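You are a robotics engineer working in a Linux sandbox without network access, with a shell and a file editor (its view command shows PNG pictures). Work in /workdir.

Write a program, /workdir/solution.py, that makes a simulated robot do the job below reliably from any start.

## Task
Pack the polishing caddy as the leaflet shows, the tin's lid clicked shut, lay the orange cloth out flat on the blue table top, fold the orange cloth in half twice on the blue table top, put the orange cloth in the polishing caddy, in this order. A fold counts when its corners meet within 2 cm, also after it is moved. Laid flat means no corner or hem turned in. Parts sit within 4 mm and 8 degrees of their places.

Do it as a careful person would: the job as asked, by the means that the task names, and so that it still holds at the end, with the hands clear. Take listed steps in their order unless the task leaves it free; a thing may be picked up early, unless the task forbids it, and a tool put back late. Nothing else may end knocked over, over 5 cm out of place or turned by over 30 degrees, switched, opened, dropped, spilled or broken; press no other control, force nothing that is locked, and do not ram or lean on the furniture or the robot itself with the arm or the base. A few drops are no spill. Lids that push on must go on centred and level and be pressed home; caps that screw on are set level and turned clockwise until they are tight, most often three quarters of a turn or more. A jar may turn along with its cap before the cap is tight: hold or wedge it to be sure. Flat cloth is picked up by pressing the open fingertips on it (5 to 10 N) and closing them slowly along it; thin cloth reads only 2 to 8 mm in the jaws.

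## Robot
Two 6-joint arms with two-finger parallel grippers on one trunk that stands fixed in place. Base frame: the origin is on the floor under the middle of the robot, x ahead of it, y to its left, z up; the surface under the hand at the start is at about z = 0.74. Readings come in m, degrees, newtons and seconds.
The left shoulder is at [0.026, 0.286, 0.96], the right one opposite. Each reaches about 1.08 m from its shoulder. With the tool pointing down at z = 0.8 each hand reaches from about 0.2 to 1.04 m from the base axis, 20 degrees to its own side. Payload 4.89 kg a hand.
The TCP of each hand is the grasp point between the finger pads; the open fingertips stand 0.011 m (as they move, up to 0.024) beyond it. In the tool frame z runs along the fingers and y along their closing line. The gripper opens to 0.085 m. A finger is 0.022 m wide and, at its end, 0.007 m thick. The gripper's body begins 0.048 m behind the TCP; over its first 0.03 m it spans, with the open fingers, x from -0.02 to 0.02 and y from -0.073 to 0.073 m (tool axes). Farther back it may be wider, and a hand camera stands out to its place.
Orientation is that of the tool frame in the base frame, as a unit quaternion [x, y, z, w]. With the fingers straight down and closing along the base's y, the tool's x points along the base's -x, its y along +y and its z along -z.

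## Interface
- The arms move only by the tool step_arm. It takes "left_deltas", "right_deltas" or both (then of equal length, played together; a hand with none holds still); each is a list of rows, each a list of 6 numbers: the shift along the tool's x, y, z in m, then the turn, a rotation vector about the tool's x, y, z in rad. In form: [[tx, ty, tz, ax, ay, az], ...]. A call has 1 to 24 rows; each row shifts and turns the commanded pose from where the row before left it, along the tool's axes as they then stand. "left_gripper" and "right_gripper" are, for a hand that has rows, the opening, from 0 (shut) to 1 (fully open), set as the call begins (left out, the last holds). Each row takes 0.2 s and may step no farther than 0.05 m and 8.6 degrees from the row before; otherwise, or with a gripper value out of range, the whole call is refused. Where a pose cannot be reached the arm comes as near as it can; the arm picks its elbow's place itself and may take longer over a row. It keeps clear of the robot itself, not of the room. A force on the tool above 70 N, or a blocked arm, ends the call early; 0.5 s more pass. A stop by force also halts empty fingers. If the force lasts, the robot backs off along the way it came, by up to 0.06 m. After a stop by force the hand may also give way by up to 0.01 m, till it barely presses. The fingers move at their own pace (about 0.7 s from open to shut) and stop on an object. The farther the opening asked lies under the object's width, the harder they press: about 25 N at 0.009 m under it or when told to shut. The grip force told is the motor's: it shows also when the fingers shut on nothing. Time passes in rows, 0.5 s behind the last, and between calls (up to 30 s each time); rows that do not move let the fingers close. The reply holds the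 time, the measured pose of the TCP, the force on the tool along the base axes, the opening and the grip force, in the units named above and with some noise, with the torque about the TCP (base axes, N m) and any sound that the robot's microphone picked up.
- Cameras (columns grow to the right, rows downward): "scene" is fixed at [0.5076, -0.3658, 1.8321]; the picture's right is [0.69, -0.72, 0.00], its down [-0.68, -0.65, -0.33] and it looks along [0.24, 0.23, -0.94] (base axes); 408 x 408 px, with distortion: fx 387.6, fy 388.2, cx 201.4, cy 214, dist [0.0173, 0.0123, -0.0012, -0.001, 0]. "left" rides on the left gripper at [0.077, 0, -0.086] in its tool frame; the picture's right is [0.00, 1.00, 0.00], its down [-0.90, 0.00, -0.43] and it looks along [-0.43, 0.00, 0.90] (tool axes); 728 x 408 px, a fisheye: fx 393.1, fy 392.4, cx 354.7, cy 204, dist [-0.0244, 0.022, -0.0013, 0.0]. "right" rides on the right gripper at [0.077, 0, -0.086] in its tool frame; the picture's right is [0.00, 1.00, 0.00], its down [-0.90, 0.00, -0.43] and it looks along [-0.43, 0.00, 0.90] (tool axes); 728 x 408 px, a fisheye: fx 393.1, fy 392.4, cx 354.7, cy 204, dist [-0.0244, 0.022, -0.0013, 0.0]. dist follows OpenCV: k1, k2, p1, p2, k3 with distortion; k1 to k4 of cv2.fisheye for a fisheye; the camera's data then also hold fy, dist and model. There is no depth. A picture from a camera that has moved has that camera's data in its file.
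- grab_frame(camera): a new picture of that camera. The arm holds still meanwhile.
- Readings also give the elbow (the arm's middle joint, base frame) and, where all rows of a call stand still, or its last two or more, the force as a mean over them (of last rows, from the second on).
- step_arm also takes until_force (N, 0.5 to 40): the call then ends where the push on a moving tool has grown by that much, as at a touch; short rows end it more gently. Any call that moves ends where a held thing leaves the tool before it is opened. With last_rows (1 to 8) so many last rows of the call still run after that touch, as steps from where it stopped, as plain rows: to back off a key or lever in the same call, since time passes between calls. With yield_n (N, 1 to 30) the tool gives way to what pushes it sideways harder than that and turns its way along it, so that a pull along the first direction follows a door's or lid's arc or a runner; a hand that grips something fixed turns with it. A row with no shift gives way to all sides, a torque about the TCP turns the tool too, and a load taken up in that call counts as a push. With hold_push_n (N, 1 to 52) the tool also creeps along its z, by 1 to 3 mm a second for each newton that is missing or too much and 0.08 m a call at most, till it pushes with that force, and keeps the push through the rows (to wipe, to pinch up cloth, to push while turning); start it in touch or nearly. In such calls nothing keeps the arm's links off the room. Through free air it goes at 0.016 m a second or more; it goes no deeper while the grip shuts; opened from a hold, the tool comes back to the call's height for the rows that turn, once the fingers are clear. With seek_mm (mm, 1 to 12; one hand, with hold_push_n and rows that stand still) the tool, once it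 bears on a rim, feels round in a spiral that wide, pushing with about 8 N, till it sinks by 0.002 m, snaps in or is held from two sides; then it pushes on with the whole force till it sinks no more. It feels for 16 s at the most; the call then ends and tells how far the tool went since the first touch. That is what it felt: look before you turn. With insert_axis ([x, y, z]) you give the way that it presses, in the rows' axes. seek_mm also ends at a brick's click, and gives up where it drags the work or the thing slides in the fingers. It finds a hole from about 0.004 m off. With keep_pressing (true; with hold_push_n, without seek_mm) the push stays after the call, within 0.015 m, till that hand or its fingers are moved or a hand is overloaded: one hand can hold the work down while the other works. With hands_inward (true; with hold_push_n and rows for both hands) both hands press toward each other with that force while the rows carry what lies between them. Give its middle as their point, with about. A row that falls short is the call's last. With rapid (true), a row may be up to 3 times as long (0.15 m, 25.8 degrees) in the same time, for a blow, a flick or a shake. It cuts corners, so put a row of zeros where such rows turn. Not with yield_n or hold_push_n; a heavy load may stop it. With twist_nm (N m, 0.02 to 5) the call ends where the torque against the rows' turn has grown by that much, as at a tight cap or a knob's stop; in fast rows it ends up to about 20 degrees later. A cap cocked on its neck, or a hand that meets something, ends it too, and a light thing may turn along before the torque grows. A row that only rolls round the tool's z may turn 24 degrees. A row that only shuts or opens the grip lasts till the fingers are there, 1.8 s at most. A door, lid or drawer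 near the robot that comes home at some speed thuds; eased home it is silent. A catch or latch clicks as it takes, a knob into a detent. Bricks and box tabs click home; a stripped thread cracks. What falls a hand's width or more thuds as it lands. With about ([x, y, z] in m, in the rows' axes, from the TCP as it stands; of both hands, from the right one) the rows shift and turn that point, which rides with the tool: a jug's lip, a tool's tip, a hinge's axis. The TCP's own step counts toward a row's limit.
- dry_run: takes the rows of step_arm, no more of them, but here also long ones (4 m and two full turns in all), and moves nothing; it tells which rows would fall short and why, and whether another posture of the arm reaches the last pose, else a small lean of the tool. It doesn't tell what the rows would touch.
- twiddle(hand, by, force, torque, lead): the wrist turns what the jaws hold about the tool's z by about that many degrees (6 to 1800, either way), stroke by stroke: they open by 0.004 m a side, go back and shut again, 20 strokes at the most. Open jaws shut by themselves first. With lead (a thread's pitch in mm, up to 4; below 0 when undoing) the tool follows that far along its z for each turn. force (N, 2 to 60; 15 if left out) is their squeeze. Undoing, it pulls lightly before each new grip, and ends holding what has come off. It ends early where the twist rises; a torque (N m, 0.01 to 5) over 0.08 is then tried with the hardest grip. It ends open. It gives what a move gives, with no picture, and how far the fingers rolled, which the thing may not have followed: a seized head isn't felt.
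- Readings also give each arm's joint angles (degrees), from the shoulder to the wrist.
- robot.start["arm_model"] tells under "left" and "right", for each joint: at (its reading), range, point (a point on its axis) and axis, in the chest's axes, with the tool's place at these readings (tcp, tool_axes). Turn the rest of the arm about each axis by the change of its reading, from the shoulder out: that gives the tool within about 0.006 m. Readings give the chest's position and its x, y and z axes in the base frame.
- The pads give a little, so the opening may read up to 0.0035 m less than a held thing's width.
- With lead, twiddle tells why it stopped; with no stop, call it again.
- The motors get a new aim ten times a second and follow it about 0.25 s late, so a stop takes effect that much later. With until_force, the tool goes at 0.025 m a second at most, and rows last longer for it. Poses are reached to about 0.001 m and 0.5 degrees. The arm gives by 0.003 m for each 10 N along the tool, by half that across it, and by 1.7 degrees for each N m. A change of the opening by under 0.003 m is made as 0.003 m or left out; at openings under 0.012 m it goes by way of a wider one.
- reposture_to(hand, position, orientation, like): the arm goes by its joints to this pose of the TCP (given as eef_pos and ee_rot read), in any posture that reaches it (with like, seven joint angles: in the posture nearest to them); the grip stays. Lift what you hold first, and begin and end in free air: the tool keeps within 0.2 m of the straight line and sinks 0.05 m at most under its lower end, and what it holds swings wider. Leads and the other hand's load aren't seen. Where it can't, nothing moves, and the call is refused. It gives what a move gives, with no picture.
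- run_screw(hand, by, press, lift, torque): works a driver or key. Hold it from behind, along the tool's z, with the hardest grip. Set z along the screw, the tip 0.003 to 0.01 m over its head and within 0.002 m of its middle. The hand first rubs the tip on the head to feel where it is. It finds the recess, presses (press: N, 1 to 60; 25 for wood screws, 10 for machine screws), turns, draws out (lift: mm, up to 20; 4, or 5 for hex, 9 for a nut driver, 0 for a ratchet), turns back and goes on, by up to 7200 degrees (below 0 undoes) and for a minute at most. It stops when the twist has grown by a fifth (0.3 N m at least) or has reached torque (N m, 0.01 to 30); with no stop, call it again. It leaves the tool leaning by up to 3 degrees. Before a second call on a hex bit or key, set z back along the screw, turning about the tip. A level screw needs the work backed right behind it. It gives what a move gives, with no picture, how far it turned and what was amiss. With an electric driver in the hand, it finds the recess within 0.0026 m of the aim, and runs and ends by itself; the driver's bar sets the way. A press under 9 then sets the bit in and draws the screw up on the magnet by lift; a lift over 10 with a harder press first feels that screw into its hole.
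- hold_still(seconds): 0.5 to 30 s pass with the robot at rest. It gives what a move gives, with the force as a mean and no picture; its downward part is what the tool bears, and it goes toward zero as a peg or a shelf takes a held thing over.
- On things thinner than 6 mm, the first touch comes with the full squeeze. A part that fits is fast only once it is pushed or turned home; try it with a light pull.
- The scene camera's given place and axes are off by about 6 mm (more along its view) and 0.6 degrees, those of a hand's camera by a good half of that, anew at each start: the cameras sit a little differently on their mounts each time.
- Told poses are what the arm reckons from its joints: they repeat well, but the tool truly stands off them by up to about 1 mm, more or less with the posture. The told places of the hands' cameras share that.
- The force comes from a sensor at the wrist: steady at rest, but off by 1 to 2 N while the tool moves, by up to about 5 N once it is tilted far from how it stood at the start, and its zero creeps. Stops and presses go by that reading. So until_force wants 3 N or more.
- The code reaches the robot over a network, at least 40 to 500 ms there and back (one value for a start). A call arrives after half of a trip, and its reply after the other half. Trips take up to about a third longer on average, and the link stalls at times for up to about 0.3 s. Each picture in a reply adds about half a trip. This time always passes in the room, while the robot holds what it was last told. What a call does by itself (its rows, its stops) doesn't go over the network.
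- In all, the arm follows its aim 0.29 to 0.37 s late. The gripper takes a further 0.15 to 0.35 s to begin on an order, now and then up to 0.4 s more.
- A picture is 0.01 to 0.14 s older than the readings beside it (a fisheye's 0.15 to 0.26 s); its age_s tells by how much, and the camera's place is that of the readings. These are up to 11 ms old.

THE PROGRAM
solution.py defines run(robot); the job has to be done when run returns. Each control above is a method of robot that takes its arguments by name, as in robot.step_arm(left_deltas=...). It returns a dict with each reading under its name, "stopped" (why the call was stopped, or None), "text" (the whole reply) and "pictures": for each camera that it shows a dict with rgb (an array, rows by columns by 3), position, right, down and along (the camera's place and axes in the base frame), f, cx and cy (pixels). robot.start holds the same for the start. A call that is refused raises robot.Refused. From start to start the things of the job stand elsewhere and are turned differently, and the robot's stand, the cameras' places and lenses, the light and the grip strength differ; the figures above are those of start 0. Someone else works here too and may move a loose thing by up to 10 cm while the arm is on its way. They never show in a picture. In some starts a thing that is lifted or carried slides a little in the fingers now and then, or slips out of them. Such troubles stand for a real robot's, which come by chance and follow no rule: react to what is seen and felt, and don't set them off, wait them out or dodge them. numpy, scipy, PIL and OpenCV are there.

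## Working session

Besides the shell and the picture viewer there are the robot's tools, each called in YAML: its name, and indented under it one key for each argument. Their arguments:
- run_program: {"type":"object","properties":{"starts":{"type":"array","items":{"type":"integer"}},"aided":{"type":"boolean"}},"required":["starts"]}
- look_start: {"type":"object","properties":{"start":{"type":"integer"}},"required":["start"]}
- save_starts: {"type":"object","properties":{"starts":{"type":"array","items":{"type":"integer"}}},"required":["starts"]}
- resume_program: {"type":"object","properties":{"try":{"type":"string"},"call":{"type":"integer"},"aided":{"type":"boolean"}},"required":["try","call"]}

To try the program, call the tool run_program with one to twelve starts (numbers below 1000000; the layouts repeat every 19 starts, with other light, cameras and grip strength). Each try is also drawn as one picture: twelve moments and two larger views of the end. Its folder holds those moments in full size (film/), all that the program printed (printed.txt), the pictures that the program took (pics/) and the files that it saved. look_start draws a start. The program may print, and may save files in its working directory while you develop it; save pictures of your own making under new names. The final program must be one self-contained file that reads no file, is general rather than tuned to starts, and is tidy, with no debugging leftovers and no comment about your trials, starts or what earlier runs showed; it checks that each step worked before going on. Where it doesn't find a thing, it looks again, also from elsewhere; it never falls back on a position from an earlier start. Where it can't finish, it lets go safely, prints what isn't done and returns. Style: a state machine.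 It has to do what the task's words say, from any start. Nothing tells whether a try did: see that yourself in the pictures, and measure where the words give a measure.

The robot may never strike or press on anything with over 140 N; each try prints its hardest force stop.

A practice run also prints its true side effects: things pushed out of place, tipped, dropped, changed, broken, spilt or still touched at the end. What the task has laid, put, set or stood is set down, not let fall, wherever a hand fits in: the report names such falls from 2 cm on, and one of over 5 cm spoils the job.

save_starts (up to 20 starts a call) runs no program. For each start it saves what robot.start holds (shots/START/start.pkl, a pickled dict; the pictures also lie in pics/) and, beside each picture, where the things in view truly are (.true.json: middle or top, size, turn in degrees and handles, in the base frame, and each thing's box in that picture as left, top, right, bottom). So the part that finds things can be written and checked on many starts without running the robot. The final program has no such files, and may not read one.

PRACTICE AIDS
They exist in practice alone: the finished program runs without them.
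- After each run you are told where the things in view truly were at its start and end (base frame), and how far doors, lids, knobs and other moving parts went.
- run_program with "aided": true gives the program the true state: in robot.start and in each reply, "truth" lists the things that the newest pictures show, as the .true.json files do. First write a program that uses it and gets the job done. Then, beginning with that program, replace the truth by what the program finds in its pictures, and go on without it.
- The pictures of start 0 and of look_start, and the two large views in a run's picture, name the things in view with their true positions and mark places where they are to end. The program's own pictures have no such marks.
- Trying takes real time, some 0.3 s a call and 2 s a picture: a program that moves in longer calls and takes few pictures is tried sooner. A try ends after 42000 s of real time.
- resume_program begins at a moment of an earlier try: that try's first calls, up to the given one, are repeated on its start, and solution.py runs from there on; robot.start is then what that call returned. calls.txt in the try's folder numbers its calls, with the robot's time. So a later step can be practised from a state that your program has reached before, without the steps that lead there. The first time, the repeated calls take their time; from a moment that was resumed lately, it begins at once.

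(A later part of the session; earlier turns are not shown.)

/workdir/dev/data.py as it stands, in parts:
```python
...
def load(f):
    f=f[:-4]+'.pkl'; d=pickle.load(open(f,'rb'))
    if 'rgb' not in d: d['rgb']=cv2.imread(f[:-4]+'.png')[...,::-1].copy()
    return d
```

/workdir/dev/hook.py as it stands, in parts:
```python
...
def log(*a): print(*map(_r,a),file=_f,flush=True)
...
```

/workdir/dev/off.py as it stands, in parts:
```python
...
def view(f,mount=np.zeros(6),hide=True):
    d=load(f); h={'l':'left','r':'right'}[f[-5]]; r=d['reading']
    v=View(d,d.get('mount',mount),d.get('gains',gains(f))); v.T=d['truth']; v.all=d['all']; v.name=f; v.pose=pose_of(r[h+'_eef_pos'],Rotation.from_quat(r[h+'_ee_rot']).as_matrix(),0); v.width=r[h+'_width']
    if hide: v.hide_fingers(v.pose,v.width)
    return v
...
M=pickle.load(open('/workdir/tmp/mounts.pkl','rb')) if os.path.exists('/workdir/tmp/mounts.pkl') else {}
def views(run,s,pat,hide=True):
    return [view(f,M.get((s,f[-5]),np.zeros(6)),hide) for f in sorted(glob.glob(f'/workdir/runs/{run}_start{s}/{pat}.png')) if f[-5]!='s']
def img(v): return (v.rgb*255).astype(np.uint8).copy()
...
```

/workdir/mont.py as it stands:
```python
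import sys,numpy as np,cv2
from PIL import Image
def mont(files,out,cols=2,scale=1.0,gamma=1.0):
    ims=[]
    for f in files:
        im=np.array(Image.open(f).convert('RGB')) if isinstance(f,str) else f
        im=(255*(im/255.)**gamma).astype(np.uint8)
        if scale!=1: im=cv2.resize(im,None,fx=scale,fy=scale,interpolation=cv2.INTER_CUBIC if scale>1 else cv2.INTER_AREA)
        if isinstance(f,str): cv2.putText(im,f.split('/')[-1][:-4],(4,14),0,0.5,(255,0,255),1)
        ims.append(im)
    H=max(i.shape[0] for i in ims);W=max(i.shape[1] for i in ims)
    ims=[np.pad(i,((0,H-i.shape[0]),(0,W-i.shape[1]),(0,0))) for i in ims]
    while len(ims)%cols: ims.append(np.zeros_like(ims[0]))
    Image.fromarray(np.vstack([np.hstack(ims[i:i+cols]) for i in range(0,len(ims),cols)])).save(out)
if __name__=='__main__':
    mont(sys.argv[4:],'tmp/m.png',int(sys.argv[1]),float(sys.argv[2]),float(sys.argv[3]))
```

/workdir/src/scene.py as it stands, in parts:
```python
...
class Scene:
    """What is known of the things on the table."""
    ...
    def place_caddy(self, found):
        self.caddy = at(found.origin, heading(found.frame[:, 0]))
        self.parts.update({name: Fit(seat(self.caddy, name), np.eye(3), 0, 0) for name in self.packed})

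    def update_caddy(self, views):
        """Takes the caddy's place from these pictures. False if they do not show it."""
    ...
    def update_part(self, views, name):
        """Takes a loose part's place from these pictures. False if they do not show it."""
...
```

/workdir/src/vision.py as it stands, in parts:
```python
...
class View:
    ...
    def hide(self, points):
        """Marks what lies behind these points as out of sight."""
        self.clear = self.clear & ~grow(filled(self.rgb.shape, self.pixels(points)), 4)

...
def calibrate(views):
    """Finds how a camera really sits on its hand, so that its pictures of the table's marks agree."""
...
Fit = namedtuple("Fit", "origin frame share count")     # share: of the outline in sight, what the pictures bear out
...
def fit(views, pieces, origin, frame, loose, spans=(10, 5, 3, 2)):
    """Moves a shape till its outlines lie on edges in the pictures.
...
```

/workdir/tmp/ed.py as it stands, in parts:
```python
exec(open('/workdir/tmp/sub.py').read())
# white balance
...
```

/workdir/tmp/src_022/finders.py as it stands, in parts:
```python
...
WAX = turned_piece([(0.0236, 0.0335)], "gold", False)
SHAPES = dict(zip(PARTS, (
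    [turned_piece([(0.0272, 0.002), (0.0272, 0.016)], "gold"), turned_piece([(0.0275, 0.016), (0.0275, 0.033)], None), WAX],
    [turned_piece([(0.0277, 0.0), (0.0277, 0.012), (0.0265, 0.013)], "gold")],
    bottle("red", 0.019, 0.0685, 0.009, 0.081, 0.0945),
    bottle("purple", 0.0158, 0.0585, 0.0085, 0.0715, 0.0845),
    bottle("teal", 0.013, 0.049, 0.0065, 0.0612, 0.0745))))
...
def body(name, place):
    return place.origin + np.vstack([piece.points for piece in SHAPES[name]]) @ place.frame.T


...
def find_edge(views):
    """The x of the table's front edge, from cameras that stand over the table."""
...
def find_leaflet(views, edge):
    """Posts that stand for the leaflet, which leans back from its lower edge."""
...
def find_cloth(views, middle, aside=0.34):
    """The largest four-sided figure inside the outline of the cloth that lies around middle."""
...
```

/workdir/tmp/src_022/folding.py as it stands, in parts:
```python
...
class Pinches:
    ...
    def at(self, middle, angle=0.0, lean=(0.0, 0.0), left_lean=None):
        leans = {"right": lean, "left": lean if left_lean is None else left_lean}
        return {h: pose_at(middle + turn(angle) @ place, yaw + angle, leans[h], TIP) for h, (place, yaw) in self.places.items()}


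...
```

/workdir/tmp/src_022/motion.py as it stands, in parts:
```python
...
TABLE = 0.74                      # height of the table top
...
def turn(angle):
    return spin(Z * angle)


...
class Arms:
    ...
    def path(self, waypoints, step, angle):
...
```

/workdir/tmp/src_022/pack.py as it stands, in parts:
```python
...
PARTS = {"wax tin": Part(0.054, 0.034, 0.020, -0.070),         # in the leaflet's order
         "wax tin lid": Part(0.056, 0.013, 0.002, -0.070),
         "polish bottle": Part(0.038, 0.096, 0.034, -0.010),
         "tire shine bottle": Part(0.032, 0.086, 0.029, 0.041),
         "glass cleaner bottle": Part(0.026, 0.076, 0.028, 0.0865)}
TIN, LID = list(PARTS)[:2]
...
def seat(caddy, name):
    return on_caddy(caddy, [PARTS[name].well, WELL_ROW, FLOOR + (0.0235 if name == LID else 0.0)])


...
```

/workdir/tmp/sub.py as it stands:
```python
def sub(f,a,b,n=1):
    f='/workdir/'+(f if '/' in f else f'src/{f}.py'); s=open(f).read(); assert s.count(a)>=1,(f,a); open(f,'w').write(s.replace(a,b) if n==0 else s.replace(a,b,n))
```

```bash
cd /workdir; cat tmp/c1.py; cat dev/data.py; ls runs | head -80; ls runs/023_start38; ls shots/1062 shots/1062/pics
```

```text
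exec(open('/workdir/dev/off.py').read())
def truemount(vs):
    pass
for run,S in (('023',[38,31,32,33,34,35,36,37,39,40,41,47]),('022',range(19,31))):
  for s in S:
    row=[]
    for h in 'lr':
        vs=views(run,s,f'p0?_survey_{h}')
        middle=np.mean([v.origin for v in vs],0); grid=ground(middle[0]-.3,middle[0]+.35,middle[1]-.35,middle[1]+.35,.001)
        maps=[scratches(v,grid) for v in vs]; n=sum(len(list(matches(maps[i],maps[j],14))) for i,j in combinations(range(5),2))
        m=calibrate(vs); maps2=[scratches(v,grid) for v in vs]; n2=sum(len(list(matches(maps2[i],maps2[j],3))) for i,j in combinations(range(5),2))
        row.append(f'{h} n={n},{n2} p99={np.percentile(maps[0][maps[0]!=0],99):.3f} {np.round(m*[1e3,1e3,1e3,1,1,1],1)}')
        if s==38: mont([np.repeat(np.clip(128+mp*4000,0,255).astype(np.uint8)[...,None],3,2) for mp in maps[:3]],f'/workdir/tmp/m{h}.png',3,0.7)
    print(s,*row)
import sys,glob,pickle,numpy as np,cv2
def load(f):
    f=f[:-4]+'.pkl'; d=pickle.load(open(f,'rb'))
    if 'rgb' not in d: d['rgb']=cv2.imread(f[:-4]+'.png')[...,::-1].copy()
    return d
002_start1
003_start0
004_start10
004_start16
004_start18
004_start3
006_start111
006_start130
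006_start149
006_start16
006_start168
006_start187
006_start206
006_start225
006_start35
006_start54
006_start73
006_start92
007_start111
007_start130
007_start149
007_start16
007_start168
007_start187
007_start206
007_start225
007_start35
007_start54
007_start73
007_start92
008_start111
008_start130
008_start149
008_start16
008_start168
008_start187
008_start206
008_start225
008_start35
008_start54
008_start73
008_start92
009_start111
009_start130
009_start149
009_start16
009_start168
009_start187
009_start206
009_start225
009_start35
009_start54
009_start73
009_start92
010_start111
010_start130
010_start149
010_start16
010_start168
010_start187
010_start206
010_start225
010_start35
010_start54
010_start73
010_start92
011_start111
011_start130
011_start149
011_start16
011_start168
011_start187
011_start206
011_start225
011_start35
011_start54
011_start73
011_start92
012_start111
012_start130
calls.txt
film
film.png
log.txt
p00_survey_l.pkl
p00_survey_l.png
p01_survey_r.pkl
p01_survey_r.png
p02_survey_l.pkl
p02_survey_l.png
p03_survey_r.pkl
p03_survey_r.png
p04_survey_l.pkl
p04_survey_l.png
p05_survey_r.pkl
p05_survey_r.png
p06_survey_l.pkl
p06_survey_l.png
p07_survey_r.pkl
p07_survey_r.png
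p08_survey_l.pkl
p08_survey_l.png
p09_survey_r.pkl
p09_survey_r.png
p100_survey_l.pkl
p100_survey_l.png
p101_survey_r.pkl
p101_survey_r.png
p102_survey_l.pkl
p102_survey_l.png
p103_survey_r.pkl
p103_survey_r.png
p104_survey_l.pkl
p104_survey_l.png
p105_survey_r.pkl
p105_survey_r.png
p106_survey_l.pkl
p106_survey_l.png
p107_survey_r.pkl
p107_survey_r.png
p108_survey_l.pkl
p108_survey_l.png
p109_survey_r.pkl
p109_survey_r.png
p10_survey_l.pkl
p10_survey_l.png
p11_survey_r.pkl
p11_survey_r.png
p12_survey_l.pkl
p12_survey_l.png
p13_survey_r.pkl
p13_survey_r.png
p14_survey_l.pkl
p14_survey_l.png
p15_survey_r.pkl
p15_survey_r.png
p16_survey_l.pkl
p16_survey_l.png
p17_survey_r.pkl
p17_survey_r.png
p18_survey_l.pkl
p18_survey_l.png
p19_survey_r.pkl
p19_survey_r.png
p20_survey_l.pkl
p20_survey_l.png
p21_survey_r.pkl
p21_survey_r.png
p22_survey_l.pkl
p22_survey_l.png
p23_survey_r.pkl
p23_survey_r.png
p24_survey_l.pkl
p24_survey_l.png
p25_survey_r.pkl
p25_survey_r.png
p26_survey_l.pkl
p26_survey_l.png
p27_survey_r.pkl
p27_survey_r.png
p28_survey_l.pkl
p28_survey_l.png
p29_survey_r.pkl
p29_survey_r.png
p30_survey_l.pkl
p30_survey_l.png
p31_survey_r.pkl
p31_survey_r.png
p32_survey_l.pkl
p32_survey_l.png
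p33_survey_r.pkl
p33_survey_r.png
p34_survey_l.pkl
p34_survey_l.png
p35_survey_r.pkl
p35_survey_r.png
p36_survey_l.pkl
p36_survey_l.png
p37_survey_r.pkl
p37_survey_r.png
p38_survey_l.pkl
p38_survey_l.png
p39_survey_r.pkl
p39_survey_r.png
p40_survey_l.pkl
p40_survey_l.png
p41_survey_r.pkl
p41_survey_r.png
p42_survey_l.pkl
p42_survey_l.png
p43_survey_r.pkl
p43_survey_r.png
p44_survey_l.pkl
p44_survey_l.png
p45_survey_r.pkl
p45_survey_r.png
p46_survey_l.pkl
p46_survey_l.png
p47_survey_r.pkl
p47_survey_r.png
p48_survey_l.pkl
p48_survey_l.png
p49_survey_r.pkl
p49_survey_r.png
p50_survey_l.pkl
p50_survey_l.png
p51_survey_r.pkl
p51_survey_r.png
p52_survey_l.pkl
p52_survey_l.png
p53_survey_r.pkl
p53_survey_r.png
p54_survey_l.pkl
p54_survey_l.png
p55_survey_r.pkl
p55_survey_r.png
p56_survey_l.pkl
p56_survey_l.png
p57_survey_r.pkl
p57_survey_r.png
p58_survey_l.pkl
p58_survey_l.png
p59_survey_r.pkl
p59_survey_r.png
p60_survey_l.pkl
p60_survey_l.png
p61_survey_r.pkl
p61_survey_r.png
p62_survey_l.pkl
p62_survey_l.png
p63_survey_r.pkl
p63_survey_r.png
p64_survey_l.pkl
p64_survey_l.png
p65_survey_r.pkl
p65_survey_r.png
p66_survey_l.pkl
p66_survey_l.png
p67_survey_r.pkl
p67_survey_r.png
p68_survey_l.pkl
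p68_survey_l.png
p69_survey_r.pkl
p69_survey_r.png
p70_survey_l.pkl
p70_survey_l.png
p71_survey_r.pkl
p71_survey_r.png
p72_survey_l.pkl
p72_survey_l.png
p73_survey_r.pkl
p73_survey_r.png
p74_survey_l.pkl
p74_survey_l.png
p75_survey_r.pkl
p75_survey_r.png
p76_survey_l.pkl
p76_survey_l.png
p77_survey_r.pkl
p77_survey_r.png
p78_survey_l.pkl
p78_survey_l.png
p79_survey_r.pkl
p79_survey_r.png
p80_survey_l.pkl
p80_survey_l.png
p81_survey_r.pkl
p81_survey_r.png
p82_survey_l.pkl
p82_survey_l.png
p83_survey_r.pkl
p83_survey_r.png
p84_survey_l.pkl
p84_survey_l.png
p85_survey_r.pkl
p85_survey_r.png
p86_survey_l.pkl
p86_survey_l.png
p87_survey_r.pkl
p87_survey_r.png
p88_survey_l.pkl
p88_survey_l.png
p89_survey_r.pkl
p89_survey_r.png
p90_survey_l.pkl
p90_survey_l.png
p91_survey_r.pkl
p91_survey_r.png
p92_survey_l.pkl
p92_survey_l.png
p93_survey_r.pkl
p93_survey_r.png
p94_survey_l.pkl
p94_survey_l.png
p95_survey_r.pkl
p95_survey_r.png
p96_survey_l.pkl
p96_survey_l.png
p97_survey_r.pkl
p97_survey_r.png
p98_survey_l.pkl
p98_survey_l.png
p99_survey_r.pkl
p99_survey_r.png
pics
printed.txt
solution.py
shots/1062:
pics
start.pkl

shots/1062/pics:
000_left.json
000_left.png
000_left.true.json
000_right.json
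000_right.png
000_right.true.json
000_scene.json
000_scene.png
000_scene.true.json
```

```bash
cd /workdir; time python3 tmp/c1.py 2>&1 | tail -30; df -h /workdir | tail -1
```

```text
38 l n=693,626 p99=0.029 [ 2.7  2.3  0.  -0.4 -0.3  0. ] r n=580,569 p99=0.036 [-0.4 -2.4  3.4 -0.4 -0.1 -0.3]
31 l n=709,668 p99=0.054 [ 2.1  0.1 -1.3 -0.   0.5 -0.2] r n=536,469 p99=0.053 [ 1.2  0.1 -1.1 -0.4 -0.1  0.4]
32 l n=825,772 p99=0.049 [-1.1  2.  -0.3 -0.   0.1 -0. ] r n=548,516 p99=0.046 [-0.6  2.1  6.6 -0.1  0.3  0.3]
33 l n=734,709 p99=0.060 [-0.1 -3.7  2.7 -0.3  0.2  0.4] r n=887,852 p99=0.055 [-0.4 -0.2  1.3  0.1 -0.1 -0.1]
34 l n=666,610 p99=0.053 [ 1.3 -2.1  3.7 -0.2  0.1  0.4] r n=671,707 p99=0.049 [ 1.9  3.1 -8.4 -0.2 -0.   0.3]
35 l n=853,836 p99=0.057 [-0.1  2.2 -0.7 -0.1 -0.   0.2] r n=705,601 p99=0.052 [-1.8 -1.1 -4.5 -0.3  0.  -0.1]
36 l n=867,764 p99=0.047 [-0.3 -0.2 -0.7 -0.1  0.2  0.3] r n=920,898 p99=0.050 [ 3.3 -1.2 -3.1 -0.1 -0.1  0. ]
37 l n=933,845 p99=0.047 [ 0.9  1.8 -2.9 -0.4 -0.1 -0.1] r n=644,596 p99=0.036 [ 3.  -2.6 -1.6 -0.1 -0.3  0.2]
39 l n=659,638 p99=0.055 [-3.9 -0.1 -3.5 -0.   0.6  0.1] r n=490,468 p99=0.048 [ 3.5  1.8  3.9  0.1 -0.1  0.3]
40 l n=879,775 p99=0.042 [ 2.  -2.5 -2.3 -0.4  0.  -0.1] r n=610,573 p99=0.052 [-0.5 -0.1  2.6 -0.1  0.1  0.2]
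41 l n=653,659 p99=0.053 [ 1.5  0.6  6.7  0.1  0.5 -0. ] r n=539,452 p99=0.038 [ 1.6 -0.4 -4.  -0.1  0.1  0.2]
47 l n=650,672 p99=0.044 [ 2.1 -1.   5.  -0.3  0.2 -0.2] r n=771,632 p99=0.045 [ 0.2 -2.9  2.6 -0.1  0.2 -0. ]
19 l n=755,672 p99=0.048 [ 2.6 -4.5 -0.3 -0.4 -0.   0.1] r n=601,598 p99=0.041 [ 3.4 -4.6 -3.2 -0.2 -0.1 -0.2]
20 l n=747,706 p99=0.043 [ 1.8  2.3  5.8 -0.4  0.1 -0.2] r n=502,465 p99=0.047 [-2.8 -0.   5.5 -0.2 -0.1 -0.5]
21 l n=753,778 p99=0.045 [ 0.2 -5.5  2.8  0.2  0.2 -0.4] r n=567,547 p99=0.049 [ 2.9  2.2 10.6 -0.1  0.3  0. ]
22 l n=728,751 p99=0.042 [ 0.9  2.6 -1.5 -0.5 -0.   0.1] r n=560,495 p99=0.033 [ 1.8 -0.7  2.2  0.1  0.1  0.1]
23 l n=726,791 p99=0.043 [-1.9 -5.3 -1.4  0.2 -0.1  0. ] r n=405,465 p99=0.041 [ 3.1  1.2  5.6  0.   0.5 -0.4]
24 l n=755,746 p99=0.044 [ 5.1 -0.4 -5.3 -0.  -0.4 -0.4] r n=675,574 p99=0.046 [ 2.1 -0.9  2.7  0.  -0.1 -0. ]
25 l n=834,769 p99=0.038 [-0.7 -4.7  1.1  0.1  0.1  0.2] r n=457,421 p99=0.038 [ 0.5 -1.   3.6  0.  -0.  -0.2]
26 l n=851,704 p99=0.052 [-0.9  2.  -1.5  0.2  0.4 -0.2] r n=672,668 p99=0.059 [ 2.   1.3 -4.6  0.  -0.3  0. ]
27 l n=831,684 p99=0.048 [ 0.5 -2.6 -8.9 -0.   0.1 -0.8] r n=670,636 p99=0.045 [ 4.6 -4.6 -2.8 -0.1 -0.  -0.1]
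28 l n=725,701 p99=0.043 [ 3.1 -0.9 -1.6  0.4  0.  -0. ] r n=687,606 p99=0.047 [-0.8  1.7  1.6  0.3  0.3 -0.3]
29 l n=759,727 p99=0.052 [ 0.9 -0.9 -1.3 -0.1  0.2  0.2] r n=1009,888 p99=0.050 [ 1.9  0.4 -4.8 -0.3 -0.2 -0.2]
30 l n=734,632 p99=0.049 [ 2.1  0.1 -3.6 -0.3  0.2  0.3] r n=585,575 p99=0.044 [-4.2 -1.6 -0.9  0.1  0.2  0. ]
/dev/vda        252G  6.2G   76G   8% /
real	3m46.776s
user	3m40.119s
sys	0m8.368s
```

```bash
cd /workdir; cat > tmp/s1.py <<'EOF'
exec(open('/workdir/dev/off.py').read()); exec(open('/workdir/src/scene.py').read())
import sys
def surveyed(run,s):
    V={}
    for h in 'lr':
        V[h]=views(run,s,f'p0?_survey_{h}')
        if run=='023' and s==38:
            m=calibrate(V[h])
    both=V['l']+V['r']; S=Scene(); S.edge=find_edge(both); S.leaflet=find_leaflet(both,S.edge)
    S.cloth=find_cloth(both,[S.edge+.25,0],.66); ok=S.update_caddy(V['r']); T={}
    for v in both: T.update(v.T)
    row=[f'edge {S.edge:.3f} leaf {len(S.leaflet)} caddy {ok}',np.round((S.caddy[:2]-T['polishing caddy']['centre'][:2])*1000,1)]
    for n in PARTS:
        ok=S.update_part(both,n)
        p=S.parts.get(n)
        row.append(f'{n[:3]} {np.round((p.origin[:2]-T[n]["centre"][:2])*1000,1)} {p.share:.2f}' if ok else f'{n} MISSING')
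    print(run,s,*row,flush=True)
if __name__=='__main__':
  for run,S in (('023',[38,31,32,33,34,35,36,37,39,40,41,47]),('022',range(19,31)))[int(sys.argv[1]):][:1]:
    for s in S: surveyed(run,s)
EOF
python3 tmp/s1.py 0 > tmp/o0 2>&1 & python3 tmp/s1.py 1 > tmp/o1 2>&1; wait; cat tmp/o0 tmp/o1
```

```text
023 38 edge 0.508 leaf 132 caddy True [ 0.6 -0.1] wax [-1.5 -0.5] 0.91 wax [-0.9  0.6] 0.99 pol [-0.8 -0.4] 0.85 tir [-0.5  0.4] 0.93 gla [-1.6 -0.3] 0.91
Traceback (most recent call last):
  File "/workdir/tmp/s1.py", line 20, in <module>
    for s in S: surveyed(run,s)
                ~~~~~~~~^^^^^^^
  File "/workdir/tmp/s1.py", line 12, in surveyed
    row=[f'edge {S.edge:.3f} leaf {len(S.leaflet)} caddy {ok}',np.round((S.caddy[:2]-T['polishing caddy']['centre'][:2])*1000,1)]
                                                                         ~~~~~~~^^^^
TypeError: 'NoneType' object is not subscriptable
022 19 edge 0.511 leaf 132 caddy True [ 3.2 -2.2] wax [ 3.8 -3.4] 0.72 wax [4.4 1.3] 0.91 pol [1177.5 -325.2] 0.82 tir [ 5.4 -0.9] 1.00 gla [ 1.4 -3.1] 0.63
Traceback (most recent call last):
  File "/workdir/tmp/s1.py", line 20, in <module>
    for s in S: surveyed(run,s)
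                ~~~~~~~~^^^^^^^
  File "/workdir/tmp/s1.py", line 12, in surveyed
    row=[f'edge {S.edge:.3f} leaf {len(S.leaflet)} caddy {ok}',np.round((S.caddy[:2]-T['polishing caddy']['centre'][:2])*1000,1)]
                                                                         ~~~~~~~^^^^
TypeError: 'NoneType' object is not subscriptable
```

```bash
cd /workdir; python3 - <<'EOF'
exec(open('/workdir/tmp/sub.py').read())
sub('dev/off.py','''def views(run,s,pat,hide=True):
    return [view(f,M.get((s,f[-5]),np.zeros(6)),hide) for f in''','''def mount_of(run,s,h):
    f=f'/workdir/runs/{run}_start{s}/mount_{h}.npy'
    if not os.path.exists(f): np.save(f,calibrate([view(g) for g in sorted(glob.glob(f'/workdir/runs/{run}_start{s}/p0?_survey_{h}.png'))]))
    return np.load(f)
def views(run,s,pat,hide=True):
    return [view(f,mount_of(run,s,f[-5]),hide) for f in''')
sub('tmp/s1.py','''        if run=='023' and s==38:
            m=calibrate(V[h])
''','')
EOF
python3 tmp/s1.py 0 > tmp/o0 2>&1 & python3 tmp/s1.py 1 > tmp/o1 2>&1; wait; cat tmp/o0 tmp/o1
```

```text
023 38 edge 0.508 leaf 132 caddy True [ 0.5 -0. ] wax [-1.3 -0.5] 0.90 wax [-0.9  0.6] 0.99 pol [-0.8 -0.4] 0.85 tir [-0.5  0.4] 0.93 gla [-1.6 -0.2] 0.92
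023 31 edge 0.408 leaf 132 caddy True [-2.3 -0.5] wax [-2.1  0.3] 0.90 wax [-1.2  0.2] 0.96 pol [-1.2  1. ] 0.91 tir [-1.2  0.6] 0.94 gla [-0.8  0.2] 0.94
023 32 edge 0.460 leaf 132 caddy True [ 0.7 -1. ] wax [0.8 0.1] 0.98 wax [1.3 0.2] 0.99 pol [1.2 0. ] 0.94 tir [0.6 0.6] 0.93 gla [0.6 0.2] 0.95
023 33 edge 0.460 leaf 138 caddy True [0.5 0.4] wax [-0.6  0.8] 0.74 wax [0.5 0.7] 0.97 pol [-0.1  0.6] 0.96 tir [0.3 0.4] 0.97 gla [0.9 1. ] 0.93
023 34 edge 0.410 leaf 132 caddy True [-0.6 -0.7] wax [ 0.7 -0.9] 0.90 wax [ 0.7 -0.9] 0.97 pol [ 0.2 -0.8] 0.95 tir [ 0.  -0.1] 0.86 gla [ 0.2 -0.2] 0.97
023 35 edge 0.460 leaf 138 caddy True [-0.3 -0. ] wax [ 0.1 -0.3] 0.92 wax [-0.  -0.6] 0.95 pol [ 0.4 -0.8] 0.96 tir [ 0.9 -0.2] 0.98 gla [ 1.  -0.6] 0.95
023 36 edge 0.410 leaf 138 caddy True [1.  1.1] wax [-0.1 -0.4] 0.89 wax [-0.1 -1.1] 0.94 pol [ 0.1 -1. ] 0.90 tir [-0.4 -0.7] 0.89 gla [-0.3  0.2] 0.93
023 37 edge 0.410 leaf 132 caddy True [-0.3 -0.7] wax [-0.5  0.6] 0.88 wax [0.  0.4] 0.96 pol [0.2 0.4] 0.92 tir [-0.8  1.1] 0.97 gla [0.3 0.3] 0.97
023 39 edge 0.460 leaf 132 caddy True [-0.1 -0.6] wax [ 0.4 -0.6] 0.90 wax [ 0.3 -1.1] 0.99 pol [-0.4 -0.3] 0.93 tir [ 0.4 -0. ] 0.95 gla [ 0.4 -0.5] 0.97
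023 40 edge 0.310 leaf 132 caddy True [ 0.4 -0.2] wax [-0.1  0. ] 0.78 wax [-0.5  0.1] 0.98 pol [-0.1  0.2] 0.94 tir [-0.4  0.7] 0.95 gla [-0.2  0.6] 0.94
023 41 edge 0.362 leaf 132 caddy True [-0.2 -1. ] wax [0.9 1.1] 0.85 wax [ 0.5 -0.2] 0.99 pol [1.1 0.8] 0.91 tir [1.  0.5] 0.94 gla [0.5 0.6] 0.94
023 47 edge 0.360 leaf 174 caddy True [-0.3  0.9] wax [1.1 1.2] 0.89 wax [0.8 0.6] 0.96 pol [1.3 0.5] 0.92 tir [0.6 0.8] 0.97 gla [1.  0.8] 0.95
022 19 edge 0.510 leaf 138 caddy True [0.6 0.2] wax [-0.  -0.9] 0.89 wax [-0.4  1. ] 0.97 pol [ 1.  -0.9] 0.89 tir [ 0.3 -0. ] 0.97 gla [-0.1 -0.3] 0.95
022 20 edge 0.462 leaf 138 caddy True [ 0.9 -1. ] wax [ 1.1 -0.4] 0.91 wax [ 0.9 -0.7] 0.96 pol [0.5 0.1] 0.91 tir [0.8 0.1] 0.95 gla [ 0.8 -0.1] 0.94
022 21 edge 0.312 leaf 132 caddy True [ 1.  -1.3] wax [ 1.1 -0.7] 0.86 wax [ 1.4 -1.1] 0.98 pol [ 0.5 -0.7] 0.94 tir [0.4 0. ] 0.97 gla [ 0.7 -0.5] 0.95
022 22 edge 0.360 leaf 138 caddy True [-0.3 -0.6] wax [-0.2  0.2] 0.91 wax [-0.4  0.1] 1.00 pol [ 0.3 -0.4] 0.92 tir [0.1 0.1] 0.96 gla [-0.7 -0.1] 0.94
022 23 edge 0.310 leaf 162 caddy True [-0.1  1.8] wax [-0.6  0.6] 0.93 wax [0.4 0.6] 0.98 pol [-0.4  1.9] 0.89 tir [-0.7  0.9] 0.95 gla [-0.3  0.9] 0.92
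022 24 edge 0.360 leaf 150 caddy True [0.5 1.2] wax [-1.1 -0.9] 0.87 wax [-0.3 -0.5] 0.99 pol [ 0.1 -0.4] 0.94 tir [-0.3 -0. ] 0.91 gla [-0.3 -0.6] 0.94
022 25 edge 0.312 leaf 138 caddy True [0.9 0.6] wax [-0.  -0.9] 0.94 wax [-0.6 -0.5] 0.98 pol [-0.4 -1.1] 0.89 tir [-0.5 -0.8] 1.00 gla [-0.5 -0.8] 0.95
022 26 edge 0.510 leaf 132 caddy True [ 0.4 -0.5] wax [ 0.3 -0.4] 0.87 wax [-0.1 -0.1] 1.00 pol [ 1.  -0.2] 0.96 tir [ 0.3 -0. ] 0.86 gla [ 2.4 -0.4] 0.92
022 27 edge 0.508 leaf 132 caddy True [0.1 0.1] wax [-0.9  2.6] 0.92 wax [-0.6  2.5] 0.99 pol [0.2 1.8] 0.96 tir [-0.7  2.4] 0.95 gla [0.2 2.7] 0.92
022 28 edge 0.360 leaf 162 caddy True [-0.4  2.1] wax [0.1 0.9] 0.87 wax [-0.3  0.3] 0.98 pol [0.  0.2] 0.90 tir [-0.6  0.4] 0.95 gla [-0.3  0.5] 0.95
022 29 edge 0.460 leaf 132 caddy True [-0.2  1. ] wax [-0.1 -0.2] 0.85 wax [-0.3  0.5] 0.94 pol [-0.6  0.3] 0.92 tir [0.4 0.3] 0.88 gla [-0.5  0.2] 0.94
022 30 edge 0.508 leaf 168 caddy True [0.2 1.3] wax [-0.8  0.6] 0.86 wax [-0.2  0.7] 0.99 pol [0.4 0.4] 0.92 tir [-0.   1.2] 0.96 gla [0.  1.3] 0.94
```

```bash
cd /workdir; cat > tmp/s2.py <<'EOF'
exec(open('/workdir/dev/off.py').read()); exec(open('/workdir/src/scene.py').read())
import re
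for run,SS in (('022',range(19,31)),):
  for s in SS:
    L=open(f'/workdir/runs/{run}_start{s}/log.txt').read()
    for name,pic in re.findall(r'== check_seat (.*?) call \d+\n(?:.*\n){0,2}?#\d+ pic (\S+)',L):
        v=views(run,s,pic)[0]; K=v.all['polishing caddy']; S=Scene(); S.edge=.3; S.packed=list(PARTS)[:list(PARTS).index(name)]
        S.place_caddy(Fit(at(K['centre'],TABLE),turn(K['yaw']),1,1)); b=copy(v); b.hide(body(name,Fit(seat(S.caddy,name),np.eye(3),0,0))); ok=S.update_caddy([b])
        goal=seat(S.caddy,name); T=v.all[name]; row=[]
        for shape,loose in (([WAX] if name==TIN else SHAPES[name],[.003,.003,0,0,0,0]),(SHAPES[name],[.003,.003,.002,3,3,0])):
            f=fit([v],shape,goal,np.eye(3),loose,(8,4,3,2)); row+=[f'| {f.share:.2f} {f.count}',np.round((f.origin+f.frame[:,2]*PARTS[name].height/2-goal-Z*PARTS[name].height/2)*1000,1),'%.1f'%np.degrees(np.arccos(min(1,f.frame[2,2])))]
        if name==TIN:
            g=seat(S.caddy,LID); f=fit([v],SHAPES[LID],g,np.eye(3),[.003,.003,.002,3,3,0],(8,4,3,2)); row+=[f'| aslid {f.share:.2f}',np.round((f.origin-g)*1000,1)]
        if name==LID:
            g=seat(S.caddy,TIN); f=fit([v],[WAX],g,np.eye(3),[.001,.001,0,0,0,0],(5,3,2)); row+=[f'| aswax {f.share:.2f}',np.round((f.origin-g)*1000,1)]
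        print(s,pic[:3],name[:11].ljust(11),ok,np.round((T['centre']-seat(np.array([*K['centre'][:2],K['yaw']]),name)-Z*PARTS[name].height/2)*1000,1),T.get('tilt'),*row)
EOF
python3 tmp/s2.py | sort -k3,5 -s | cut -c1-200
```

```text
20 p36 glass clean True [ 0.  -0.6  0. ] 0 | 0.82 98 [ 0.4 -0.8  0. ] 0.0 | 0.91 107 [-0.4 -0.9  4.5] 2.9
21 p33 glass clean True [0.9 0.5 0. ] 0 | 0.63 74 [-0.2  0.7  0. ] 0.0 | 0.78 92 [-0.7  0.3  1.2] 0.3
22 p47 glass clean True [ 0.1 -0.6  0. ] 0 | 0.69 82 [0.1 0.2 0. ] 0.0 | 0.80 95 [-1.3  0.6  4. ] 1.5
24 p38 glass clean True [ 0.5 -0.1  0. ] 0 | 0.72 86 [0.2 0.  0. ] 0.0 | 0.81 96 [0.1 0.4 4.6] 5.6
25 p58 glass clean True [0.8 0.3 0. ] 0 | 0.81 95 [0.5 1.1 0. ] 0.0 | 0.86 101 [-0.3  1.4  6. ] 3.8
26 p37 glass clean True [ 1.9 -1.9  0. ] 0 | 0.78 92 [ 2.2 -1.1  0. ] 0.0 | 0.87 103 [ 2.  -0.3  4.4] 2.6
27 p36 glass clean True [0.4 0.  0. ] 0 | 0.79 93 [-0.3  0.   0. ] 0.0 | 0.86 102 [-1.4  0.   5.3] 3.4
29 p33 glass clean True [-0.4  0.9  0. ] 0 | 0.64 76 [-0.3  0.5  0. ] 0.0 | 0.76 91 [-0.2  0.9  5.2] 8.0
30 p71 glass clean True [0.1 0.2 0. ] 0 | 0.79 93 [-0.1  0.1  0. ] 0.0 | 0.83 98 [0.  0.6 5.4] 4.1
20 p22 polish bott True [ 0.2 -1.2  0. ] 0 | 0.82 128 [ 0.2 -0.8  0. ] 0.0 | 0.88 138 [ 0.6 -0.3  1.6] 2.3
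21 p22 polish bott True [3.2 0.3 0. ] 0 | 0.66 103 [2.4 0.8 0. ] 0.0 | 0.80 125 [0.6 0.3 3.8] 2.9
22 p38 polish bott True [-0.1 -1.4  0. ] 0 | 0.69 109 [ 0.8 -0.8  0. ] 0.0 | 0.88 138 [-0.7 -1.2  5.2] 1.7
24 p26 polish bott True [0.5 1.6 0. ] 0 | 0.82 129 [1.3 1.5 0. ] 0.0 | 0.96 152 [-0.1  1.   4.5] 1.3
25 p50 polish bott True [2. 0. 0.] 0 | 0.74 116 [1.4 0.2 0. ] 0.0 | 0.85 133 [0.7 0.2 3.1] 1.7
26 p26 polish bott True [ 0.8 -0.5  0. ] 0 | 0.77 121 [0.8 0.  0. ] 0.0 | 0.89 141 [0.2 1.  4.5] 2.1
27 p28 polish bott True [0.8 0.7 0. ] 0 | 0.63 99 [ 1.4 -0.2  0. ] 0.0 | 0.73 115 [ 1.1 -0.7  3.7] 4.2
29 p22 polish bott True [-1.   0.8  0. ] 0 | 0.62 97 [0.5 0.1 0. ] 0.0 | 0.71 111 [2.  0.3 2.3] 4.7
30 p43 polish bott True [ 0.6 -0.6  0. ] 0 | 0.71 111 [ 0.7 -0.1  0. ] 0.0 | 0.88 138 [ 0.9 -0.3  3.1] 2.8
20 p29 tire shine  True [ 0.4 -0.7  0. ] 0 | 0.73 98 [ 0.3 -0.3  0. ] 0.0 | 0.83 112 [-0.6 -0.7  4.7] 2.3
21 p26 tire shine  True [-0.3 -1.2  0. ] 0 | 0.62 84 [-0.1 -0.4  0. ] 0.0 | 0.72 98 [-0.2 -0.8  2.5] 2.3
22 p42 tire shine  True [ 0.4 -1.7  0. ] 0 | 0.62 85 [ 1.3 -0.7  0. ] 0.0 | 0.90 123 [-0.6 -1.3  6.6] 2.4
24 p33 tire shine  True [1.7 0.8 0. ] 0 | 0.55 77 [1.3 0.7 0. ] 0.0 | 0.75 103 [0.3 0.7 4.5] 4.8
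25 p54 tire shine  True [-0.   0.1  0. ] 0 | 0.54 75 [0.5 0.4 0. ] 0.0 | 0.82 112 [-0.7  0.4  5.5] 5.5
26 p30 tire shine  True [1.5 0.6 0. ] 0 | 0.69 93 [1.6 1.3 0. ] 0.0 | 0.78 105 [0.8 0.2 4.8] 1.3
27 p32 tire shine  True [-0.2  0.8  0. ] 0 | 0.70 95 [0.  0.6 0. ] 0.0 | 0.84 114 [-2.3  0.4  6.3] 1.5
29 p29 tire shine  True [-0.2  1.1  0. ] 0 | 0.68 92 [0.  0.2 0. ] 0.0 | 0.78 106 [0.2 1.1 5.5] 3.7
30 p67 tire shine  True [ 0.4 -0.1  0. ] 0 | 0.61 85 [ 0.8 -0.7  0. ] 0.0 | 0.81 110 [-0.3  0.   5.8] 5.4
19 p13 wax tin     True [2.4 1.1 0. ] 0 | 0.89 66 [2.5 0.9 0. ] 0.0 | 0.79 84 [ 5.8 -0.4 -2.7] 5.7 | aslid 0.73 [ 1.1  1.1 -6.8]
20 p13 wax tin     True [-0.1 -2.   0. ] 0 | 0.86 64 [-0.2  0.3  0. ] 0.0 | 0.65 68 [-0.2 -0.5  1.1] 1.5 | aslid 0.48 [ -0.3   2.2 -11.3]
21 p13 wax tin     True [0.5 0.6 0. ] 0 | 0.88 65 [ 0.7 -0.1  0. ] 0.0 | 0.90 90 [ 2.6 -1.7 -3. ] 4.4 | aslid 0.71 [  2.3  -0.5 -11.1]
22 p25 wax tin     True [-0.  0.  0.] 0 | 0.82 61 [-0.2  1.1  0. ] 0.0 | 0.66 67 [ 0.9  3.1 -2.2] 4.5 | aslid 0.52 [ -0.2   2.3 -10.7]
23 p13 wax tin     True [0.8 0.2 0. ] 0 | 0.88 65 [0.2 0.  0. ] 0.0 | 0.85 86 [ 2.9  1.4 -3.1] 5.3 | aslid 0.78 [  1.9   0.4 -11. ]
24 p16 wax tin     True [-1.6  1.1  0. ] 0 | 0.81 60 [-1.   1.4  0. ] 0.0 | 0.78 77 [ 0.5  3.4 -2.1] 5.5 | aslid 0.66 [ -0.3   2.4 -10.1]
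25 p41 wax tin     True [1.8 0.5 0. ] 0 | 0.88 65 [1.3 1.3 0. ] 0.0 | 0.90 91 [ 1.9  3.  -2.3] 4.5 | aslid 0.70 [ 0.9  1.  -8.9]
26 p13 wax tin     True [ 2.7 -0.6  0. ] 0 | 0.92 68 [1.3 0.4 0. ] 0.0 | 0.66 76 [1.5 0.3 0. ] 0.5 | aslid 0.71 [  7.3   0.1 -12.4]
27 p13 wax tin     True [ 0.8 -0.3  0. ] 0 | 0.86 64 [0.1 1.4 0. ] 0.0 | 0.71 74 [ 0.6  3.8 -2.8] 4.5 | aslid 0.55 [-0.5  1.2 -8.3]
28 p13 wax tin     True [0.7 2.2 0. ] 0 | 0.88 65 [-0.1 -0.   0. ] 0.0 | 0.84 84 [ 0.9 -2.8 -2.9] 6.3 | aslid 0.68 [ 0.1 -0.4 -9.3]
29 p13 wax tin     True [0.4 1.2 0. ] 0 | 0.82 61 [0.4 0.8 0. ] 0.0 | 0.86 86 [ 2.9  1.  -2.6] 5.2 | aslid 0.74 [  1.9   1.8 -10.9]
30 p16 wax tin     True [ 1.3 -0.4  0. ] 0 | 0.93 69 [1.6 0.4 0. ] 0.0 | 0.90 94 [ 3.6  1.1 -2.8] 2.5 | aslid 0.74 [  2.6  -0.5 -10.1]
19 p17 wax tin lid True [2.4 0.1 2. ] 0 | 0.56 55 [ 4.3  0.8 -0. ] 0.0 | 1.00 99 [1.6 0.2 2.5] 0.5 | aswax 0.00 [0. 0. 0.]
20 p17 wax tin lid True [-0.1 -2.   2. ] 0 | 0.80 79 [-0.4 -2.  -0. ] 0.0 | 0.98 97 [-0.8 -1.   2.2] 0.4 | aswax 0.00 [0. 0. 0.]
20 p18 wax tin lid True [-0.1 -2.   1. ] 0 | 0.80 79 [-0. -1. -0.] 0.0 | 0.82 81 [-0.1 -0.6  0.9] 0.8 | aswax 0.00 [0. 0. 0.]
21 p17 wax tin lid True [ 0.5 -0.4  2. ] 0 | 0.71 70 [ 0.2 -1.1 -0. ] 0.0 | 0.89 88 [-0.5 -0.4  2.1] 1.1 | aswax 0.00 [0. 0. 0.]
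21 p18 wax tin lid True [ 1.5 -0.4  1. ] 0 | 0.75 74 [ 0.4 -0.1 -0. ] 0.0 | 0.82 81 [-2.5  2.2  4.2] 9.2 | aswax 0.00 [0. 0. 0.]
22 p33 wax tin lid True [1. 0. 2.] 0 | 0.67 66 [ 2.1  0.7 -0. ] 0.0 | 0.90 89 [1.2 0.2 3. ] 4.6 | aswax 0.00 [0. 0. 0.]
22 p34 wax tin lid True [1. 0. 1.] 0 | 0.91 90 [ 1.1  0.8 -0. ] 0.0 | 0.90 89 [0.7 0.1 2.1] 2.4 | aswax 0.00 [0. 0. 0.]
24 p21 wax tin lid True [0.4 2.1 2. ] 0 | 0.64 63 [ 1.3  1.4 -0. ] 0.0 | 0.90 89 [0.8 0.7 2.3] 0.6 | aswax 0.00 [0. 0. 0.]
24 p22 wax tin lid True [0.4 1.1 1. ] 0 | 0.91 90 [ 1.   0.8 -0. ] 0.0 | 0.91 90 [0.8 0.4 1. ] 1.1 | aswax 0.00 [0. 0. 0.]
25 p45 wax tin lid True [ 2.8 -0.5  2. ] 0 | 0.73 72 [ 1.5  0.5 -0. ] 0.0 | 0.99 98 [ 0.9 -0.9  2.3] 0.4 | aswax 0.00 [0. 0. 0.]
25 p46 wax tin lid True [1.8 0.5 1. ] 0 | 0.85 84 [ 1.1  0.  -0. ] 0.0 | 0.85 84 [ 0.8 -0.4  1.1] 0.1 | aswax 0.00 [0. 0. 0.]
26 p21 wax tin lid True [ 0.7 -0.6  2. ] 0 | 0.83 82 [-0.4 -0.1 -0. ] 0.0 | 0.93 92 [-1.4 -0.1  2.2] 0.4 | aswax 0.00 [0. 0. 0.]
26 p22 wax tin lid True [ 1.7 -0.6  1. ] 0 | 0.84 83 [ 0.2 -0.4 -0. ] 0.0 | 0.83 82 [-0.1 -0.3  1. ] 1.4 | aswax 0.00 [0. 0. 0.]
27 p23 wax tin lid True [ 0.8 -0.3  2. ] 0 | 0.62 61 [ 0.1  0.5 -0. ] 0.0 | 0.96 95 [ 0.4 -0.9  3.3] 1.1 | aswax 0.00 [0. 0. 0.]
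27 p24 wax tin lid True [ 0.8 -0.3  1. ] 0 | 0.94 93 [ 0.7  0.  -0. ] 0.0 | 0.95 94 [ 0.5 -0.9  2.1] 1.4 | aswax 0.00 [0. 0. 0.]
28 p19 wax tin lid True [1.7 6.2 6. ] 13 | 0.39 39 [ 0.4  3.8 -0. ] 0.0 | 0.94 93 [0.7 4.8 6.6] 12.0 | aswax 0.20 [ 0.4 -0.2  0. ]
29 p17 wax tin lid True [2.4 0.2 2. ] 0 | 0.69 68 [ 2.2 -0.6 -0. ] 0.0 | 0.89 88 [ 1.  -0.7  2.5] 0.6 | aswax 0.00 [0. 0. 0.]
29 p18 wax tin lid True [1.4 0.2 1. ] 0 | 0.80 79 [ 1.7 -0.5 -0. ] 0.0 | 0.81 80 [ 0.9 -0.8  1.8] 1.5 | aswax 0.00 [0. 0. 0.]
30 p35 wax tin lid True [0.3 0.6 2. ] 0 | 0.65 64 [ 0.6  0.8 -0. ] 0.0 | 0.95 94 [-0.7  0.8  2.5] 0.8 | aswax 0.00 [0. 0. 0.]
30 p36 wax tin lid True [1.3 0.6 1. ] 0 | 0.88 87 [-0.  1. -0.] 0.0 | 0.87 86 [-0.6  0.9  1.4] 1.6 | aswax 0.00 [0. 0. 0.]
```

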